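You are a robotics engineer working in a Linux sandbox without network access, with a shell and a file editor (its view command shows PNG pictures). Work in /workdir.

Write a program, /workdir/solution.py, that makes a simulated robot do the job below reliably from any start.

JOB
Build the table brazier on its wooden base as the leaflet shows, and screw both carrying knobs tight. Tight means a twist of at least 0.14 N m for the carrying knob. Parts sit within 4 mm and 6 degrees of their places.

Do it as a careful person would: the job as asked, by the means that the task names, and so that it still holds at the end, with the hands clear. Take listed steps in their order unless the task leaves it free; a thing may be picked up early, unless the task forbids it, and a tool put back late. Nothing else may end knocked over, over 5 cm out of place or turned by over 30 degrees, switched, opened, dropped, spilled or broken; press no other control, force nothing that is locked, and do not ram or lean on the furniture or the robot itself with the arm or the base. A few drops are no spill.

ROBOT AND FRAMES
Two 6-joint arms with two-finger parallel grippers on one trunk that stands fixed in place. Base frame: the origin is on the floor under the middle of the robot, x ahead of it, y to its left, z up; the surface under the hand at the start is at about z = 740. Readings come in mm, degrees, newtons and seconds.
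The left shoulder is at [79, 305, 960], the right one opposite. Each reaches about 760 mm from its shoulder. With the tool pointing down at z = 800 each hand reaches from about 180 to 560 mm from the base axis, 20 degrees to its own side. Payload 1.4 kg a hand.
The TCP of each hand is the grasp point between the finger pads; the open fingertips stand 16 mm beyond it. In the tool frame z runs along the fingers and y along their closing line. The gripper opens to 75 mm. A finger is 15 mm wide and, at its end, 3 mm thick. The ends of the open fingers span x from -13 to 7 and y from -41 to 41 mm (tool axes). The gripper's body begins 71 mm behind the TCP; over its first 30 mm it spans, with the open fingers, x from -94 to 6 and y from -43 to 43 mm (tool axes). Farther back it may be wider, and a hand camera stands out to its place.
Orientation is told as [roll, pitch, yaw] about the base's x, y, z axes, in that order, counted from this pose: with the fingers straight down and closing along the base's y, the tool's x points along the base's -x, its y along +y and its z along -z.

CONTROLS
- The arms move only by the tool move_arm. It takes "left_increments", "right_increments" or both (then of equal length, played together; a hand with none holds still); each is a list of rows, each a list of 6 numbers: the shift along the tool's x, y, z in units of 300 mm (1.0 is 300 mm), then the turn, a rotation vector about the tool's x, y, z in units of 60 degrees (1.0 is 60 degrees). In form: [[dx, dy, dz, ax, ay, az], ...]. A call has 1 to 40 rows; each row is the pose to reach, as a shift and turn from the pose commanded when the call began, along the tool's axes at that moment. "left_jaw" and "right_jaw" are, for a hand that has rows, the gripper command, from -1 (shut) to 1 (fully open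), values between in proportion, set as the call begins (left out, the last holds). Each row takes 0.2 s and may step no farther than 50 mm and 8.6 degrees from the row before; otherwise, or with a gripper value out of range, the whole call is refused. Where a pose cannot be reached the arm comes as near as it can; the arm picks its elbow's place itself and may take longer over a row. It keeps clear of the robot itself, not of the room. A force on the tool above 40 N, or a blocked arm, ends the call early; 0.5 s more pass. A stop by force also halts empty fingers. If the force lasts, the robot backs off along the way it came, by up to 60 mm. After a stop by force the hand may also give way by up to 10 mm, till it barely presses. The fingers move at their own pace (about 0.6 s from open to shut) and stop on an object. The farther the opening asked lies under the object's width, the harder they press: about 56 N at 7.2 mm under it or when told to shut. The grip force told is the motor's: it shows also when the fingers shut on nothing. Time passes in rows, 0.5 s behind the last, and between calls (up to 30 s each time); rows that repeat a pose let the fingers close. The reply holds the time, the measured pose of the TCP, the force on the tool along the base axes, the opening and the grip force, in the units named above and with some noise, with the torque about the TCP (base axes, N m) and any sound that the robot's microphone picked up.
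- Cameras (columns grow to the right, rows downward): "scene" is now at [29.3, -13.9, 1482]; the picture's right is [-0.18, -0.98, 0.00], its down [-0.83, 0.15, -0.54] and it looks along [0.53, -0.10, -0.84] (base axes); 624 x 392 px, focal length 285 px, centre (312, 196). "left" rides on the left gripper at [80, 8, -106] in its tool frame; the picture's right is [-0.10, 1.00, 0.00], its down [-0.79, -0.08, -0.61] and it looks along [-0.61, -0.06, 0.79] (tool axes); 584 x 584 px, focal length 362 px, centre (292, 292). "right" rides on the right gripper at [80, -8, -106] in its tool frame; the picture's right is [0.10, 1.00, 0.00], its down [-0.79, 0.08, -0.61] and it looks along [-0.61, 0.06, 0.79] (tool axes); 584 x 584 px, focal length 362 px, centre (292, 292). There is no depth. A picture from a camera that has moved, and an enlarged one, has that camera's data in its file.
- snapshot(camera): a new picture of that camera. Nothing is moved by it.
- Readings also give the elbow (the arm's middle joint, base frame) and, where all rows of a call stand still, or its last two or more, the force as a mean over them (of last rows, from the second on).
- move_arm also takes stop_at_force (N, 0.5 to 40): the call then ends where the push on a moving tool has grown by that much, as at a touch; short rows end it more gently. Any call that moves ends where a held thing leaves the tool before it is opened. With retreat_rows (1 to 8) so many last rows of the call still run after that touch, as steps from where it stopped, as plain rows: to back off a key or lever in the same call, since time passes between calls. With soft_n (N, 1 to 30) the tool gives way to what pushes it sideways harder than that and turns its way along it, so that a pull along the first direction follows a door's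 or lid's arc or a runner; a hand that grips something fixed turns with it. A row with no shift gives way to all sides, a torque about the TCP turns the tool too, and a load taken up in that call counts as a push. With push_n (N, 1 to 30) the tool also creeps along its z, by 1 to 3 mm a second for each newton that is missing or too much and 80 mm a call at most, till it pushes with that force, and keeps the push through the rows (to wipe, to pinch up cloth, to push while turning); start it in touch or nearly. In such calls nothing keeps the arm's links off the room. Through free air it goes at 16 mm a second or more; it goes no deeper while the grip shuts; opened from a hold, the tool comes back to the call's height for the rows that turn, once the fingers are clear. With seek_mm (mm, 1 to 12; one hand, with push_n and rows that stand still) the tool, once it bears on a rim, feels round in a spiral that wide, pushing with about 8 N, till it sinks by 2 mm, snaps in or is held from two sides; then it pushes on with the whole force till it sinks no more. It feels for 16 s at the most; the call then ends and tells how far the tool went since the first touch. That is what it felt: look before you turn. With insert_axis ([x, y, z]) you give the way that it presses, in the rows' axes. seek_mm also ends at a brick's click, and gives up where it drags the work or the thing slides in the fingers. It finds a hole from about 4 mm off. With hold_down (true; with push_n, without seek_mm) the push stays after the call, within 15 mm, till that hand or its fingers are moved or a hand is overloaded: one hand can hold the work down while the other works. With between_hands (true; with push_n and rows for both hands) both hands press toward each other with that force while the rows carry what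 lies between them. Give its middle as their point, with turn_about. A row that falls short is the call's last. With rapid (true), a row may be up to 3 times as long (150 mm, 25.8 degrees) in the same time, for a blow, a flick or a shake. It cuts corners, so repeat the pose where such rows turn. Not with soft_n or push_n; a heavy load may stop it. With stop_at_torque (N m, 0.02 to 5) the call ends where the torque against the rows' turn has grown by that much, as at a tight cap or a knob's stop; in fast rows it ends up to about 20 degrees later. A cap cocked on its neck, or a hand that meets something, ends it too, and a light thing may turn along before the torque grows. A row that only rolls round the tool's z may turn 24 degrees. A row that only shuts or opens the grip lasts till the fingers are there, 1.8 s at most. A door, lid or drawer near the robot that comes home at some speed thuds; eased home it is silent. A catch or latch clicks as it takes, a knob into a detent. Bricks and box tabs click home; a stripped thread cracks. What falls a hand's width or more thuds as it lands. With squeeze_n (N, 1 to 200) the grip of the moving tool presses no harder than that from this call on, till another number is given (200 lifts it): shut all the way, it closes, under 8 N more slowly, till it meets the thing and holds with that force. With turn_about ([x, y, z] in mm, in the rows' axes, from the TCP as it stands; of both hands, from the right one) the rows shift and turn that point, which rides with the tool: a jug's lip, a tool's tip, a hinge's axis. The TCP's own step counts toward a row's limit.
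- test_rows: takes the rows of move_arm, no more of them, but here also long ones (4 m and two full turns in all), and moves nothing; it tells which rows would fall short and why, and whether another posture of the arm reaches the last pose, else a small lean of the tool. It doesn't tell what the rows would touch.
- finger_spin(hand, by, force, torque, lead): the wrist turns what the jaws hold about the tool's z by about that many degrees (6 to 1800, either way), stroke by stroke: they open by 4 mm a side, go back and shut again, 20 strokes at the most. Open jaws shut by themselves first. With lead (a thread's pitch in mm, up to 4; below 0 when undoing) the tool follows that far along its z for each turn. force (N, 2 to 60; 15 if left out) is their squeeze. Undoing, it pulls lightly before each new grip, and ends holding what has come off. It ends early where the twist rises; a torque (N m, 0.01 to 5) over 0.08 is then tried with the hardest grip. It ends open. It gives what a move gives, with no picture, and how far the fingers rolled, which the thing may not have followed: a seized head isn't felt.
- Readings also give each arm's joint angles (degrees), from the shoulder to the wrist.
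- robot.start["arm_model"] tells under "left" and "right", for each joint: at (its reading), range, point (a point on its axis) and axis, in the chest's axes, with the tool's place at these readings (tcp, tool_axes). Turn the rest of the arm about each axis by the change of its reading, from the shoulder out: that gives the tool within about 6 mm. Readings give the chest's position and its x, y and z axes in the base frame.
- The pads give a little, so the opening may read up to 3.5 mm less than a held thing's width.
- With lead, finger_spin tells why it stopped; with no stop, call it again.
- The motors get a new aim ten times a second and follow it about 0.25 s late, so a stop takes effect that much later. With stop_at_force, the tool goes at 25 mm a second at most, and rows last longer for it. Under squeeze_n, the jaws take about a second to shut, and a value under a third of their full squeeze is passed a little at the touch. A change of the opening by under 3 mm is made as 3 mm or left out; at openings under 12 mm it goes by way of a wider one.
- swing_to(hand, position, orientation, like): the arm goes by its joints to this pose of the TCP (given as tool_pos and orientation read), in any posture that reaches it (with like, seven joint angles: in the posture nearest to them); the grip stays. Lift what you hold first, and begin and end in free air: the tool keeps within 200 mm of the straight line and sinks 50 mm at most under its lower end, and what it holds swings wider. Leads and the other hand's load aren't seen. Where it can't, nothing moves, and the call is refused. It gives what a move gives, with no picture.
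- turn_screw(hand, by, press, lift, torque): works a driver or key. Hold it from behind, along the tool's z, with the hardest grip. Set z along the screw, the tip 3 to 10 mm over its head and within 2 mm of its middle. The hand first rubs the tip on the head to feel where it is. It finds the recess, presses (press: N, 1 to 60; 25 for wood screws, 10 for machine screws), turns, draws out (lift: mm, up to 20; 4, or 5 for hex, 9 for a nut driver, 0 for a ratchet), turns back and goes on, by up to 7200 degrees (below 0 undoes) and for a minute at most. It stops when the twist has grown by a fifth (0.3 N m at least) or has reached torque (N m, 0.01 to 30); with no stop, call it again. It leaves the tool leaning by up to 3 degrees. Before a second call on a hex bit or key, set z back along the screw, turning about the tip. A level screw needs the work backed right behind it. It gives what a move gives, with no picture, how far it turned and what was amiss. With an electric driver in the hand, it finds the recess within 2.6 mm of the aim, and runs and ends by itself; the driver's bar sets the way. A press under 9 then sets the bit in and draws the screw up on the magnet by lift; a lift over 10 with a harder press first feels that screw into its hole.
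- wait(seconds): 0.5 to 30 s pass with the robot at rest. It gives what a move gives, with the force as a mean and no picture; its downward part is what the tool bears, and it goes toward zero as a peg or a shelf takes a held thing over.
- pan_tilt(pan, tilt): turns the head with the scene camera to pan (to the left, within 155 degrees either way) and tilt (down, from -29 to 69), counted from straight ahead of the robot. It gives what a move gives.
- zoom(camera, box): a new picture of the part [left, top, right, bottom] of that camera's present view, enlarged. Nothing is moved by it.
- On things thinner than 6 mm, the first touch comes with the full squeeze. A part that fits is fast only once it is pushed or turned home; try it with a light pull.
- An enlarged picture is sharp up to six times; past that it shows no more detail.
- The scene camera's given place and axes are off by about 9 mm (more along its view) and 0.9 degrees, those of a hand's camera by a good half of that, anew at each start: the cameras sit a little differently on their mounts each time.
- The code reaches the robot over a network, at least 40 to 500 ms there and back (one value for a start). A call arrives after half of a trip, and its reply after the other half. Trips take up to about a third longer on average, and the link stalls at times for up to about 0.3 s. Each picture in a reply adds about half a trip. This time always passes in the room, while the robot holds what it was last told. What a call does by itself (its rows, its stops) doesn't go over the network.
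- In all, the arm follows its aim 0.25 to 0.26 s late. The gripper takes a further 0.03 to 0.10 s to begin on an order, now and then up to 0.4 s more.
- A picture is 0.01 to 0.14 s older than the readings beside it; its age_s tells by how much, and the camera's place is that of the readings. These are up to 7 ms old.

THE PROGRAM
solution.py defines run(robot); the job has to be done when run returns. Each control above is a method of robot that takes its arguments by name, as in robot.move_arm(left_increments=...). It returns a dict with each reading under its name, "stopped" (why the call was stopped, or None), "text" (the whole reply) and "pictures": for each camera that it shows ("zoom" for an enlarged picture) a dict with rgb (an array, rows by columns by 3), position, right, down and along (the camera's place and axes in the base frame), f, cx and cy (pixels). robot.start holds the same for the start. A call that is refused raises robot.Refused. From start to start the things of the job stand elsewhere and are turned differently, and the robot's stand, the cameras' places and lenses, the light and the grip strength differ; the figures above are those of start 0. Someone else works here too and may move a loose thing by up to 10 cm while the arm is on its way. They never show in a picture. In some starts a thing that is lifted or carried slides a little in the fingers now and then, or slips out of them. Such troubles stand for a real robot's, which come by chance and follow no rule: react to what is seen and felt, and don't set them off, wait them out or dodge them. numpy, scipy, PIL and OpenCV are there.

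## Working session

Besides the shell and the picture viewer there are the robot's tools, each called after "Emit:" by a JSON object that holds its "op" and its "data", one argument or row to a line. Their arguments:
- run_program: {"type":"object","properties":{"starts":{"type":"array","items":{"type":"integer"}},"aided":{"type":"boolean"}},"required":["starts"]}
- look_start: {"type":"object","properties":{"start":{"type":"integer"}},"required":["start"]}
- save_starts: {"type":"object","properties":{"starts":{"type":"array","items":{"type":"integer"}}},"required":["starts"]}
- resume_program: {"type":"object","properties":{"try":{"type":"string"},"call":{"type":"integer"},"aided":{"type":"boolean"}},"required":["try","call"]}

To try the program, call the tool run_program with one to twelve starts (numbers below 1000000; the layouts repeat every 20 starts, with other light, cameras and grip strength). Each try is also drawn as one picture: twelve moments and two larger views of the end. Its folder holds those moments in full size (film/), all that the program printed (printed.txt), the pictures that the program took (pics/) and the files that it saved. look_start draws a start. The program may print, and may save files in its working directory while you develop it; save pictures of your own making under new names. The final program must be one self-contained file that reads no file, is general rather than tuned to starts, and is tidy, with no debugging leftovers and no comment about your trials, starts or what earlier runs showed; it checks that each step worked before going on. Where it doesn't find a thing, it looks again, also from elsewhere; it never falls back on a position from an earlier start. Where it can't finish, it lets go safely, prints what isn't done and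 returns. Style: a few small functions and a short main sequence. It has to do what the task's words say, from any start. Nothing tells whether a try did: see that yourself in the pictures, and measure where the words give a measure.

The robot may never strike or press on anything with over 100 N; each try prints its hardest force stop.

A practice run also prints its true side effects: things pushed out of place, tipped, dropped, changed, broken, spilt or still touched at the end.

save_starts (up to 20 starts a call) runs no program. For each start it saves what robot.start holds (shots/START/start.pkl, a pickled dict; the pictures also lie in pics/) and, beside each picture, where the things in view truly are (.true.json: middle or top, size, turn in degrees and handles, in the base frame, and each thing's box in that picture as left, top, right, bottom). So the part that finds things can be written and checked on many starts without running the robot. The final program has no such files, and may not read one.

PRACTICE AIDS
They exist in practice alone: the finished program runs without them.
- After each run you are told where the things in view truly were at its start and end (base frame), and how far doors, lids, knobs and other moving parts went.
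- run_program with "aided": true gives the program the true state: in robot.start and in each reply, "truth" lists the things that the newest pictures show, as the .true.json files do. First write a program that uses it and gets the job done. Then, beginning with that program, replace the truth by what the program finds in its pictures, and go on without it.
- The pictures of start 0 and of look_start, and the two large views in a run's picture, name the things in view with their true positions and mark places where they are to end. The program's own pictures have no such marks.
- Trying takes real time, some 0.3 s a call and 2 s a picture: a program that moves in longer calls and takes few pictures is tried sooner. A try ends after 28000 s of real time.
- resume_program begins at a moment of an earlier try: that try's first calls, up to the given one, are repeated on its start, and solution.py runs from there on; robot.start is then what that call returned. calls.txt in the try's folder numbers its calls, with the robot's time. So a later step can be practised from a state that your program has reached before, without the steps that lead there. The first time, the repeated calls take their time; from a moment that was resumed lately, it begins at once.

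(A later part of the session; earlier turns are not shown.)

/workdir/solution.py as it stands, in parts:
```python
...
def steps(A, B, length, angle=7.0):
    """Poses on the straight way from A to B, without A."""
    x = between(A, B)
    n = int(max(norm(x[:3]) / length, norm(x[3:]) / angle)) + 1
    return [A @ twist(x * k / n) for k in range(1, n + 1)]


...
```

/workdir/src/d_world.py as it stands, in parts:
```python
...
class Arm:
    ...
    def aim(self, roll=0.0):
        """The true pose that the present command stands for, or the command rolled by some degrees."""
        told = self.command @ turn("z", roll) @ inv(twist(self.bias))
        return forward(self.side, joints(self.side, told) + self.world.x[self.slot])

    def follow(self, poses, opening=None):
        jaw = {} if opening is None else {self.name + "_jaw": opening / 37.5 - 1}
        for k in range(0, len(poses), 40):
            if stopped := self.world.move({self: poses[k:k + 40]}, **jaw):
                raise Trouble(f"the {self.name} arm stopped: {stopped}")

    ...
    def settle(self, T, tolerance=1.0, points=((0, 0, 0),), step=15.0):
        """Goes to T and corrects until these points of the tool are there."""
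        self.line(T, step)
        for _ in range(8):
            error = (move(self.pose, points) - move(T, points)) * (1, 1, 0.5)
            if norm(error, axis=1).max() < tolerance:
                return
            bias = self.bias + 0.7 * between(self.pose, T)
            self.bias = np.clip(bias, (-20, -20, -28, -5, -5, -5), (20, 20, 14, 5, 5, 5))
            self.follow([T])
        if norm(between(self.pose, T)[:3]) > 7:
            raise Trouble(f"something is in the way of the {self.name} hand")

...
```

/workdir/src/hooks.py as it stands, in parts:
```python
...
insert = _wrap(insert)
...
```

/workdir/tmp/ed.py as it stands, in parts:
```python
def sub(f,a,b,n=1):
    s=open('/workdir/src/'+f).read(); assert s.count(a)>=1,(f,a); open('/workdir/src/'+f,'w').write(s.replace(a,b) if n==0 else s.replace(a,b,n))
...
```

```bash
cd /workdir; sed -n 220,420p src/f_steps.py; cat src/g_build.py
```

```text
def relocate(world, arm, part, near, reserved):
    """Moves a loose part to a free place near a point; tells whether this hand could."""
    if plan_grip(world, arm, part, least=-2):
        for spot in free_spots(world, part, near, reserved):
            if plan := plan_grip(world, arm, part, [spot @ S for S in part.turns], least=-2, least_later=0):
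                pick(world, arm, part, *plan[:2])
                set_down(world, arm, plan[2])
                return True
    return False


def in_the_way(world, part, reserved, margin=12):
    points = move(world.pose(part), part.points)
    return any(body.gap(T, points).min() < margin for body, T in reserved)


def move_aside(world, part, reserved):
    """Moves a loose part out of the reserved room and into reach of the hand that is to fit it.
    Where the fingers have no room, a neighbour is moved first."""
    own, other = world.arms[part.side], world.arms[-part.side]
    for _ in range(4):
        if plan_grip(world, own, part, least=-2) and not in_the_way(world, part, reserved):
            return
        moves = [(own, part, own_side(own), reserved)]
        moves += [(arm, neighbour, own_side(arm), reserved) for neighbour in loose_parts(world) for arm in (own, other)
                  if neighbour is not part and in_the_way(world, neighbour, [(part, world.pose(part))], 26)]
        if not any(relocate(world, *args) for args in moves + [(other, part, (300, 0), [])]):
            break
    raise Trouble(f"there is no room for a {part.name}")


def turn_upright(world, knob):
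    """Takes a knob that stands on its head by its foot and passes it to the other hand, which sets it down."""
    for giver in sorted(world.arms.values(), key=lambda arm: -arm.side * world.pose(knob)[1, 3]):
        if plan := plan_grip(world, giver, knob, least=-4):
            break
    else:
        raise Trouble(f"a fallen {KNOB} is out of reach")
    taker = world.arms[-giver.side]
    pick(world, giver, knob, *plan[:2])
    offered = shift(320, 0, 1020) @ turn("x", 90 * giver.side) @ turn("z", -100 * giver.side)
    giver.travel(offered)
    giver.settle(offered, 2)
    grasp = shift(z=1) @ turn("z", -90 * giver.side)
    T = offered @ knob.rel
    taker.jaws(60)
    taker.travel(T @ grasp @ shift(z=-45))
    for distance in (30, 12, 0):
        view = taker.look()
        camera = world.camera(view)
        M, _, share = fit(view, knob.shape.untinted(), inv(camera) @ T, spread(5, 5, 5, 3, 3, 0.1), view.mask)
        if share < FOUND:
            raise Trouble(f"the {KNOB} is not to be seen in the other hand")
        T = camera @ M
        taker.settle(T @ grasp @ shift(z=-distance), 1.4, step=8)
    taker.jaws(0)
    if not taker.grips(32):
        raise Trouble(f"the {KNOB} was not taken over")
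    knob.stand(upturned=False)
    knob.holder, knob.rel = taker, inv(knob.grasp(0))
    giver.jaws(40)
    giver.line(giver.aim() @ shift(z=-35))
    giver.go_home()
    set_aside(world, taker, (330, 250 * taker.side))


# ---------------------------------------------------------------- bringing things into reach

def sweep(world, body, way):
    """The room that a thing and its contents pass through when it slides along these poses."""
    corners = [world.pose(body)] + way
    poses = corners[:1] + [T for A, B in zip(corners, way) for T in steps(A, B, 20)]
    return [(body, T) for T in poses] + [(part, T @ part.rel) for T in poses for part in world.contents(body)]


def overhang(world, body, T):
    return max(0, world.table[0] - move(T, body.points)[:, 0].min())


def find_way(world, body, goals):
    """A slide to the first of these goals that can be got to, straight or round a corner, past the base and the racks."""
    start, skip = world.pose(body), [body] + world.contents(body) + loose_parts(world)
    needed = min(12, *(world.gap(move(world.pose(b), b.points), skip).min() - 1 for b in [body] + world.contents(body)))
    for goal in goals:
        corners = [on_table(A[0, 3], B[1, 3], yaw_of(A)) for A, B in ((goal, start), (start, goal))]
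        for way in [goal], [corners[0], goal], [corners[1], goal]:
            if overhang(world, body, goal) < 30 and all(world.gap(move(T, b.points), skip).min() > needed
                                                        for b, T in sweep(world, body, way)[::-1]):
                return way


def handle(world, arm, body, way):
    """Where on the base or a rack the hand can grip it for this slide, and how wide the grip is."""
    points, width = {"base": ([(-106 * arm.side, -33, 48)], 12), "bar rack": ([(-67, -108, 30), (67, -108, 30)], 16),
                     "plate rack": (box((-48, 48), (-77, -90), [32]), 24)}[body.name]
    options = []
    for point, tilt in product(points, (10, 20, 28, 34, 42)):
        grasp = pose(point) @ turn("z", 90) @ DOWN @ turn("y", -tilt)
        tools = [T @ grasp for T in [world.pose(body), shift(z=25) @ world.pose(body)] + way]
        room = world.gap(move(tools[0], hand_points(width + 24)), [body] + loose_parts(world)).min()
        options.append((min(*map(arm.freedom, tools), room, 8) - 0.05 * tilt, grasp))
    score, grasp = max(options, key=lambda option: option[0])
    return (grasp, width) if score > -2.5 else None


def drag(world, body, goal, grasps):
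    """Pulls on until the hands' readings tell that the gripped thing is at the goal."""
    aim = now = world.pose(body)
    for _ in range(4):
        way = steps(aim, aim @ twist(between(now, goal)), 9, 2)[:40]
        stopped, aim = world.move({arm: [T @ grasp for T in way] for arm, grasp in grasps.items()}), way[-1]
        seen = np.mean([between(goal, arm.pose @ inv(grasp)) for arm, grasp in grasps.items()], 0)
        now = goal @ twist(seen * (1, 1, 0, 0, 0, 1))
        if stopped or norm(seen[:2]) < 5:
            break
    world.put(body, now, doubt=6)
    for arm in grasps:
        arm.relax()


def slide(world, body, way, arms):
    """Grips the base or a rack with those hands that reach it and slides it along these poses."""
    grips = {arm: grip for arm in arms if (grip := handle(world, arm, body, way))}
    if not grips:
        raise Trouble(f"the {body.name} is out of reach")
    world.hands_away(but=grips)
    for arm, (grasp, width) in grips.items():
        arm.jaws(width + 30)
        arm.travel(shift(z=50) @ world.pose(body) @ grasp)
        T = world.measure(arm.look(), body, doubt=6)
        arm.settle(arm.drawn_in(shift(z=25) @ T @ grasp), 2)
        arm.settle(T @ grasp, 1.5, step=8)
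        arm.jaws(0)
        if not arm.grips(width):
            raise Trouble(f"the {body.name} was not gripped")
    grasps = {arm: inv(world.pose(body)) @ arm.pose for arm in grips}
    for goal in way:
        drag(world, body, goal, grasps)
    for arm, (grasp, width) in grips.items():
        arm.jaws(width + 24)
        arm.line(arm.drawn_in(shift(z=50) @ arm.aim()))
        world.measure(arm.look(), body)


def clear_way(world, body, way):
    reserved = sweep(world, body, way)
    for part in sorted(loose_parts(world), key=lambda part: (part.name != BRICK, -abs(world.pose(part)[1, 3]))):
        if body is world.base or in_the_way(world, part, reserved):
            move_aside(world, part, reserved)


def stretch(world, T):
    """How far the hands have to reach for the farthest place on a base that stands at T."""
    return max(norm((T @ part.place)[:2, 3] - hub(part.side)[:2]) + 0.3 * part.rise for part in parts_of(world))


def bring_base(world):
    """Slides the base to where both hands can work on all of it."""
    def cost(T):
        return (max(stretch(world, T), 498) + 0.5 * overhang(world, base, T) + 0.4 * abs(yaw_of(T) + 87)
                + 0.03 * norm(between(world.pose(base), T)))

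    base = world.base
    goals = [on_table(*goal) for goal in product(range(340, 450, 10), range(-40, 70, 10), range(-97, -81, 5))]
    for _ in range(4):
        way = find_way(world, base, sorted(goals, key=cost))
        if not way or cost(world.pose(base)) < cost(way[-1]) + 10:
            return
        clear_way(world, base, way)
        slide(world, base, way, world.arms.values())
    raise Trouble("the base did not slide into reach")


def bring_rack(world, arm, rack):
    """Slides a rack nearer, by no more than its last part needs."""
    def handy(T):
        return easiest(world, arm, last, [shift(x=10) @ T @ last.rel @ S for S in last.turns], last.grasp(0), 24, 0)[0] > 0

    start, last = world.pose(rack), world.contents(rack)[-1]
    moves = sorted(product(range(10, 200, 10), range(-60, 101, 20), (-10, 0, 10)), key=lambda m: norm(m * np.array([1, 1, 2])))
    way = find_way(world, rack, filter(handy, (shift(-dx, dy * arm.side) @ start @ turn("z", yaw) for dx, dy, yaw in moves)))
    if way and handle(world, arm, rack, way):
        clear_way(world, rack, way)
        rack.origin = start if rack.origin is None else rack.origin
        slide(world, rack, way, [arm])


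def astray(world):
    """The racks that have been slid and are not back yet."""
    return [rack for rack in world.bodies
            if rack.origin is not None and norm(between(world.pose(rack), rack.origin)) > 25]


def return_racks(world):
    for _ in range(3):
        for rack in astray(world):
            way = find_way(world, rack, [shift(y=dy) @ rack.origin for dy in (0, 8, -8, 16, -16)]) or [rack.origin]
            slide(world, rack, way, [world.arms[1 if rack.name == "plate rack" else -1]])


# ---------------------------------------------------------------- fitting the parts

NUDGES = sorted(((i + j / 2, 0.87 * j) for i in range(-3, 4) for j in range(-2, 3)),
                key=lambda nudge: norm(np.multiply(nudge, (1, 1.4))))[:17]


def way_in(part, place, height):
    """Where the part is to be at this height over its place. A brick starts well clear of the end
    wall of its pocket and is then led down along that wall."""
    outward = np.interp(height, (10, 15), (8, -2.7)) if part.name == BRICK else 0
    return shift(outward * np.sign(place[0, 3]), 0, height) @ place


def lower(arm, base, place, top):
    """Lowers the part from `top` over its place until it is in or caught; gives the height left."""
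    part = arm.load
    for height in np.linspace(top, -4.5, int(top / 9) + 2)[1:]:
        arm.line(base @ way_in(part, place, height) @ inv(part.rel), 3)
        left = between(base @ place, arm.pose @ part.rel)[2]
        if left > height + 9:
            break
    check_hold(arm)
    return left


def insert(world, arm, holder, place):
    """Lines the held part up by sight and lowers it; where it catches, lifts it and tries a little aside."""
    part = arm.load
    pitch = 1.6 if part.name == KNOB else 2.6
    arm.travel(world.pose(holder) @ way_in(part, place, part.rise + 18) @ inv(part.rel))
    heights = (part.rise + 10, part.rise + 4)
    for nudge in NUDGES:
        aim = place @ shift(*np.multiply(nudge, pitch))
        for height in heights:
            T = world.measure(look_past_load(arm), holder)
            corners = move(part.rel, block(*part.half[:2], 0, 0))
            arm.settle(T @ way_in(part, aim, height) @ inv(part.rel), 0.43 * pitch, corners)
        left = lower(arm, T, aim, height)
        if left < part.snag:
            break
        heights = (left + 7 if part.name in (SIDE_PLATE, KNOB) else part.rise + 6,)
        arm.settle(T @ way_in(part, aim, heights[0] + 2) @ inv(part.rel), 3, step=6)
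    else:
        raise Trouble(f"a {part.name} does not go into its place")
    part.holder, part.rel = holder, place @ shift(z=6 * (part.name == KNOB))
    let_go(arm)


def handiest(world, arm, holder, places):
    return max(places, key=lambda place: arm.freedom(world.pose(holder) @ place @ inv(arm.load.rel)))


def put_back(world, arm):
    """Returns the held part to its rack or to the table."""
    holder, place = arm.load.source
    if holder is None:
        set_aside(world, arm, own_side(arm))
    else:
        insert(world, arm, holder, handiest(world, arm, holder, [place @ S for S in arm.load.turns]))


def fetch(world, part, goals):
    """Takes the part with a hand that can also put it in; gives that arm."""
    arms = [world.arms[side] for side in ((part.side, -part.side) if part.name == BRICK else (part.side,))]
    for least in (0, 0, -4):
        for arm in arms:
            if plan := plan_grip(world, arm, part, goals, part.rise + 10, least):
                pick(world, arm, part, *plan[:2])
                return arm
        if part.holder is None:
            move_aside(world, part, [])
        elif part.holder is not world.base:
            bring_rack(world, arms[0], part.holder)
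    raise Trouble(f"a {part.name} is out of reach")


def mount(world, part):
    places = [part.place @ S for S in HALF_TURNS[:1 if part.name == KNOB else 2]]
    arm = fetch(world, part, [world.pose(world.base) @ place for place in places])
    insert(world, arm, world.base, handiest(world, arm, world.base, places))
    arm.jaws(75)
    try:
        world.locate(arm.look(), part)
    except Trouble:
        world.put(part, world.pose(part))
        raise


def crooked_bars(world):
    """Measures the bars' lengthwise places from the head; gives those that have to be set anew."""
    world.hands_away()
    world.look_over()
    view = world.zoom(world.pose(world.base) @ shift(z=70), 150)
    base = world.measure(view, world.base)
    for bar in parts_of(world, BAR):
        world.locate_in(view, base, bar, (4,) + BAR_PLAY[1:])
    return [bar for bar in parts_of(world, BAR) if abs(bar.rel[0, 3]) > 2.4]


# ---------------------------------------------------------------- screwing the knobs down

def roll_lag(arm):
    """Degrees by which the wrist's roll is held back from its clockwise turn."""
    return -between(arm.command, arm.told)[5]


def is_tight(arm, idle):
    """Grips hard and leads the wrist a few degrees on, which limits the twist to about 0.4 N m.
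    idle: the lag and the torque that a freely running knob gives."""
    arm.jaws(0)
    if not arm.grips(32):
        raise Trouble(f"a {KNOB} has come off its stud")
    for _ in range(3):
        arm.roll([3 + idle[0] - roll_lag(arm)] * 2)
        if roll_lag(arm) < idle[0] + 0.9:
            return False
    return roll_lag(arm) > idle[0] + 2 and arm.torque > idle[1] + 0.18


def begin_stroke(world, arm, knob):
    """Sets the open fingers round the knob; gives how far they can roll from there past the bars' ends."""
    axis = reach_for(world, arm, knob, 0, np.eye(4), 44)[:3, 3] - (0, 0, knob.rel[2, 3] - knob.place[2, 3] - 3)
    square = yaw_of(world.pose(world.base)) + 90 + 90 * knob.side
    tools = [T for yaw in range(25, -26, -1) if arm.freedom(T := pose(axis) @ turn("z", square + yaw) @ DOWN) > 1][:46]
    if len(tools) < 12:
        raise Trouble(f"there is no room to turn a {KNOB}")
    arm.settle(tools[len(tools) // 2], 1)
    arm.roll([-(len(tools) // 2)])
    return len(tools) - 1


def tighten(world, knob):
    """Turns the knob in short strokes, with a grip so light that it slips at the stop, then makes it fast."""
    arm = world.arms[knob.side]
    stroke, felt = begin_stroke(world, arm, knob), []
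    start = arm.command
    for k in range(int(4000 / stroke)):
        arm.roll([0, 0, stroke / 2, stroke], 29.7)
        felt.append((roll_lag(arm), arm.torque))
        arm.roll(np.linspace(0, between(arm.command, start)[5], 3), 38)
        idle = np.median(felt, 0)
        if k % 16 == 15 or k > 3 and felt[-1][0] > idle[0] + 0.5:
            if is_tight(arm, idle):
                let_go(arm)
                knob.rel = knob.place
                world.locate(arm.look(), knob)
                return knob.rel[2, 3] < knob.place[2, 3] + 3.5
            arm.roll([0, 0, between(arm.command, start)[5]], 38)
    raise Trouble(f"a {KNOB} does not come tight")


# ---------------------------------------------------------------- the job

def get_ready(world):
    for arm in world.arms.values():
        arm.line(arm.home, 30)
        arm.find_camera()
    make_things(world)


def fit_all(world, name):
    for part in parts_of(world, name):
        if not part.done:
            if name != KNOB or part.holder is not world.base:
                mount(world, part)
            part.done = name != KNOB or tighten(world, part)


def true_bars(world):
    for _ in range(4):
        crooked = crooked_bars(world)
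        if not crooked:
            return
        for bar in crooked:
            bar.done = False
        fit_all(world, BAR)
    raise Trouble("the grill bars do not lie evenly")


def build(world):
    """Does whatever is still left of the job."""
    if not world.table:
        survey(world)
        world.table = table_edges(world)
    for arm in world.arms.values():
        if not arm.calibrated:
            calibrate(world, arm)
    for knob in loose_parts(world, KNOB):
        if knob.upturned:
            turn_upright(world, knob)
    if not world.contents(world.base):
        bring_base(world)
    for name in ORDER:
        fit_all(world, name)
        if name in (BAR, KNOB):
            true_bars(world)
    return_racks(world)
    if undone(world):
        raise Trouble("the last check failed")


def free_hands(world):
    """Lets go of what the hands only touch and puts back what they hold."""
    reply = world.robot.wait(seconds=0.5)
    for arm in world.arms.values():
        arm.note(reply)
        if arm.load and not arm.grips(arm.load.width):
            world.put(arm.load, world.pose(arm.load))
        arm.relax()
        if not arm.load:
            arm.jaws(min(75, arm.width + 10))
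    for arm in sorted(world.arms.values(), key=lambda arm: bool(arm.load)):
        if arm.load:
            put_back(world, arm)
        arm.go_home()


def undone(world):
    return ([f"a {part.name} is not {'tight' if part.name == KNOB else 'in its place'}"
             for part in parts_of(world) if not part.done] + [f"the {rack.name} is not back" for rack in astray(world)])


def leave(world):
    """Frees the hands, returns the racks and takes the hands away, as far as each of these can be done."""
    for step in (free_hands, return_racks, World.hands_away):
        with suppress(Trouble):
            step(world)


def carry_on(world):
    for attempt in range(12):
        try:
            if attempt:
                free_hands(world)
                survey(world)
            build(world)
            break
        except Trouble as trouble:
            print("Setback:", trouble)
    leave(world)
    print("Not done: " + "; ".join(undone(world)) if undone(world) else "The brazier is built and both knobs are tight.")


def run(robot):
    world = World(robot)
    get_ready(world)
    carry_on(world)
```

```bash
cd /workdir; cat src/hooks.py; cat src/build.sh; cat resume.py; grep -c ok tmp/dry.log; grep FAIL tmp/dry.log; cat tmp/ed.py
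```

```text
# ================= development hooks (not part of the final program)
import pickle, time, traceback, functools
from PIL import Image
np.set_printoptions(precision=1, suppress=True, linewidth=200)
_LOG = open("log.txt", "w"); _S = dict(calls=0, t=0, pic=0, world=None, fit=0, truth={})
import builtins
def log(*a): builtins.print(f"[{_S['calls']} {_S['t']:.0f}]", *a, file=_LOG, flush=True)
class _Robot:
    def __init__(s, r): s._r = r; s.start = r.start; s.Refused = r.Refused
    def __getattr__(s, k):
        f = getattr(s._r, k)
        def call(**kw):
            r = f(**kw); _S["calls"] += 1; _S["t"] = r.get("time_s", _S["t"]); _S["reply"] = r
            if r.get("stopped"): log("STOP", r["stopped"])
            for l in r["text"].split("\n"):
                if any(w in l for w in ("sound", "heard", "thud", "click", "crack", "short", "slip")): log("TEXT", l[:200])
            if r.get("truth"): _S["truth"] = r["truth"]
            return r
        return call
_vinit = View.__init__
def _vi(self, picture, arm=None): _vinit(self, picture, arm); self.rgb = picture["rgb"]; self.n = _S["calls"]
View.__init__ = _vi
_fit = fit
def fit(view, shape, M, cov, mask, screen=None):
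    t = time.process_time(); r = _fit(view, shape, M, cov, mask, screen); _S["fit"] += 1
    line = Outline(view, shape, r[0], mask, screen)
    im = np.uint8(255 * np.clip(view.rgb / 255 * 1.3, 0, 1) ** .8); im[mask > 0] = im[mask > 0] * (.7, .7, 1)
    for p in Outline(view, shape, M, mask, screen).uv[::3]: im[pixel(mask, p)] = (255, 0, 0)
    for p in line.uv: im[pixel(mask, p)] = (0, 255, 0)
    cv2.putText(im, f"{_S['fit']} {r[2]:.2f}", (4, 16), 0, .6, (255, 255, 0), 1)
    if SAVE: Image.fromarray(im).save(f"f{_S['fit']:03d}.jpg", quality=88)
    log(f"   fit {_S['fit']} n={len(shape.solids)} share {r[2]:.2f} w {line.weight.sum():.0f} d", between(M, r[0]), "sd", np.sqrt(np.diag(r[1])), f"{time.process_time() - t:.1f}s")
    return r
SAVE = True
def _name(a): return a.name if hasattr(a, "name") else (np.r_[a[:3, 3], yaw_of(a)].round() if getattr(a, "shape", 0) == (4, 4) else round(a, 1) if isinstance(a, (int, float)) else "")
def _wrap(f, after=None):
    @functools.wraps(f)
    def g(*a, **k):
        log(f.__name__, *[_name(x) for x in a])
        try: r = f(*a, **k)
        except Trouble as e: log("  TROUBLE in", f.__name__, e); raise
        if after: log("  ->", f.__name__, *after(r, *a))
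        return r
    return g
import sys, types, zlib, base64, io, copyreg
class _P(pickle.Pickler):
    def persistent_id(s, o):
        if isinstance(o, type) and o.__name__ in ("World", "Arm", "Body", "Part", "Shape", "View"): return o.__name__
        if isinstance(o, _Robot): return "robot"
        if isinstance(o, View): return "none"
class _U(pickle.Unpickler):
    def persistent_load(s, k): return _S["robot"] if k == "robot" else None if k == "none" else globals()[k]
def _save(tag):
    b = io.BytesIO(); _P(b, 1).dump(_S["world"])
    open(f"state_{_S['calls']}.pkl", "wb").write(zlib.compress(b.getvalue())); log("CHECKPOINT", tag, _S["calls"])
def _load(robot, blob, calls):
    _S["robot"] = robot; _S["calls"] = calls
    w = _S["world"] = _U(io.BytesIO(zlib.decompress(base64.b64decode(blob)))).load()
    for p in parts_of(w): p.__dict__.setdefault("upturned", False); p.__dict__.setdefault("source", (None, None))
    return w
_settle = Arm.settle
def _st(self, T, tolerance=1.0, points=((0, 0, 0),), step=15.0):
    n = _S["calls"]; _settle(self, T, tolerance, points, step)
    log(f"   settle {_S['calls'] - n} err", between(T, self.pose), "bias", self.bias, "q", self.angles(T).round())
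Arm.settle = _st
_winit = World.__init__
def _wi(self, robot): _winit(self, robot); _S["world"] = self
World.__init__ = _wi
find = _wrap(find, lambda r, w, b, *a: [r, _name(w.pose(b))])
survey = _wrap(survey); table_edges = _wrap(table_edges, lambda r, w: [np.array(r)])
calibrate = _wrap(calibrate, lambda r, w, a: [w.x[a.slot], np.sqrt(np.diag(w.cov))[a.slot], between(a.told_mount, a.mount)])
pick = _wrap(pick, lambda r, w, a, *_: [a.width, between(DOWN, a.load.rel)])
set_down = _wrap(set_down); slide = _wrap(slide, lambda r, w, b, *a: [_name(w.pose(b))]); bring_rack = _wrap(bring_rack)
lower = _wrap(lower, lambda r, a, b, p, *_: [round(r, 1), between(b @ p, a.pose @ a.load.rel), "aim", p[:2, 3]])
insert = _wrap(insert)
_mount = _wrap(mount, lambda r, w, p: [min((between(p.place @ S, p.rel) for S in p.turns), key=norm)])
def mount(w, p): _save(p.name); return _mount(w, p)
_tighten = _wrap(tighten, lambda r, w, p: [r, between(p.place, p.rel)])
def tighten(w, p): _save("tighten"); return _tighten(w, p)
turn_upright = _wrap(turn_upright); put_back = _wrap(put_back)
_recover = _wrap(free_hands)
def free_hands(w):
    _save("recover"); _S["recovers"] = _S.get("recovers", 0) + 1
    if _S["recovers"] > MAXREC: raise KeyboardInterrupt("too many setbacks")
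    return _recover(w)
MAXREC = 4
_bring_base = bring_base
def bring_base(w): _save("bring_base"); return _bring_base(w)
_return_racks = _wrap(return_racks)
def return_racks(w): _save("return_racks"); return _return_racks(w)
is_tight = _wrap(is_tight, lambda r, a, idle: [r, "lag", round(roll_lag(a), 2), "T", a.torque, "idle", idle.round(2).tolist(), a.width])
crooked_bars = _wrap(crooked_bars, lambda r, w: [len(r), np.array([b.rel[:3, 3] - b.place[:3, 3] for b in parts_of(w, BAR)]).T.round(1).tolist()])
_follow = Arm.follow
def _fo(self, poses, opening=None):
    _follow(self, poses, opening)
    if opening == 29.7: log("   stroke", round(roll_lag(self), 2), self.torque, self.width, _S["reply"][self.name + "_grip_force"], round(yaw_of(poses[0] @ DOWN)), round(yaw_of(poses[-1] @ DOWN)))
Arm.follow = _fo
_print = print
def print(*a, **k):
    _print(*a, **k)
    if "file" not in k: log("PRINT", *a)
_run = run
def run(robot):
    robot = _Robot(robot)
    try: RESUME(_load(robot, BLOB, CALLS)) if "RESUME" in globals() else _run(robot)
    except (Exception, KeyboardInterrupt): traceback.print_exc(limit=-3); log(traceback.format_exc())
    log("cpu", time.process_time())
#!/bin/sh
cd /workdir/src; cat [a-g]_*.py "$@" > ../solution.py; python -m py_compile ../solution.py
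# usage: resume.py RUNDIR CALL [file_with_RESUME]
import sys,glob,base64,subprocess
d=f'/workdir/runs/{sys.argv[1]}'
subprocess.run(['/workdir/src/build.sh','hooks.py'])
blob=base64.b64encode(open(f'{d}/state_{sys.argv[2]}.pkl','rb').read()).decode()
code=open(sys.argv[3]).read() if len(sys.argv)>3 else 'def RESUME(w): carry_on(w)\n'
open('/workdir/solution.py','a').write(f'\nCALLS={sys.argv[2]}\n'+code+f'\nBLOB="{blob}"\n')
print(d.split('/')[-1],len(blob))
98
60 FAIL there is no room for a firebrick moved 9 6s (SLIDE, base, 2, ([390.0, -30.0], -87, 557), [34, 20], 0)
80 FAIL there is no room for a firebrick moved 0 0s 
def sub(f,a,b,n=1):
    s=open('/workdir/src/'+f).read(); assert s.count(a)>=1,(f,a); open('/workdir/src/'+f,'w').write(s.replace(a,b) if n==0 else s.replace(a,b,n))
def cut(f,a,b,new):
    s=open('/workdir/src/'+f).read(); i=s.index(a); j=s.index(b,i) if b else len(s); open('/workdir/src/'+f,'w').write(s[:i]+new+s[j:])
```

```bash
cd /workdir; python - <<'E'
import sys; sys.path.insert(0,'tmp')
from ed import *
sub('d_world.py','''            self.follow([T])
        if norm''','''            self.follow(steps(self.aim(), T, 30))
        if norm''')
E
cp -r src bak/src_022; src/build.sh hooks.py; wc solution.py
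```

```text
 1624  9533 74109 solution.py
```

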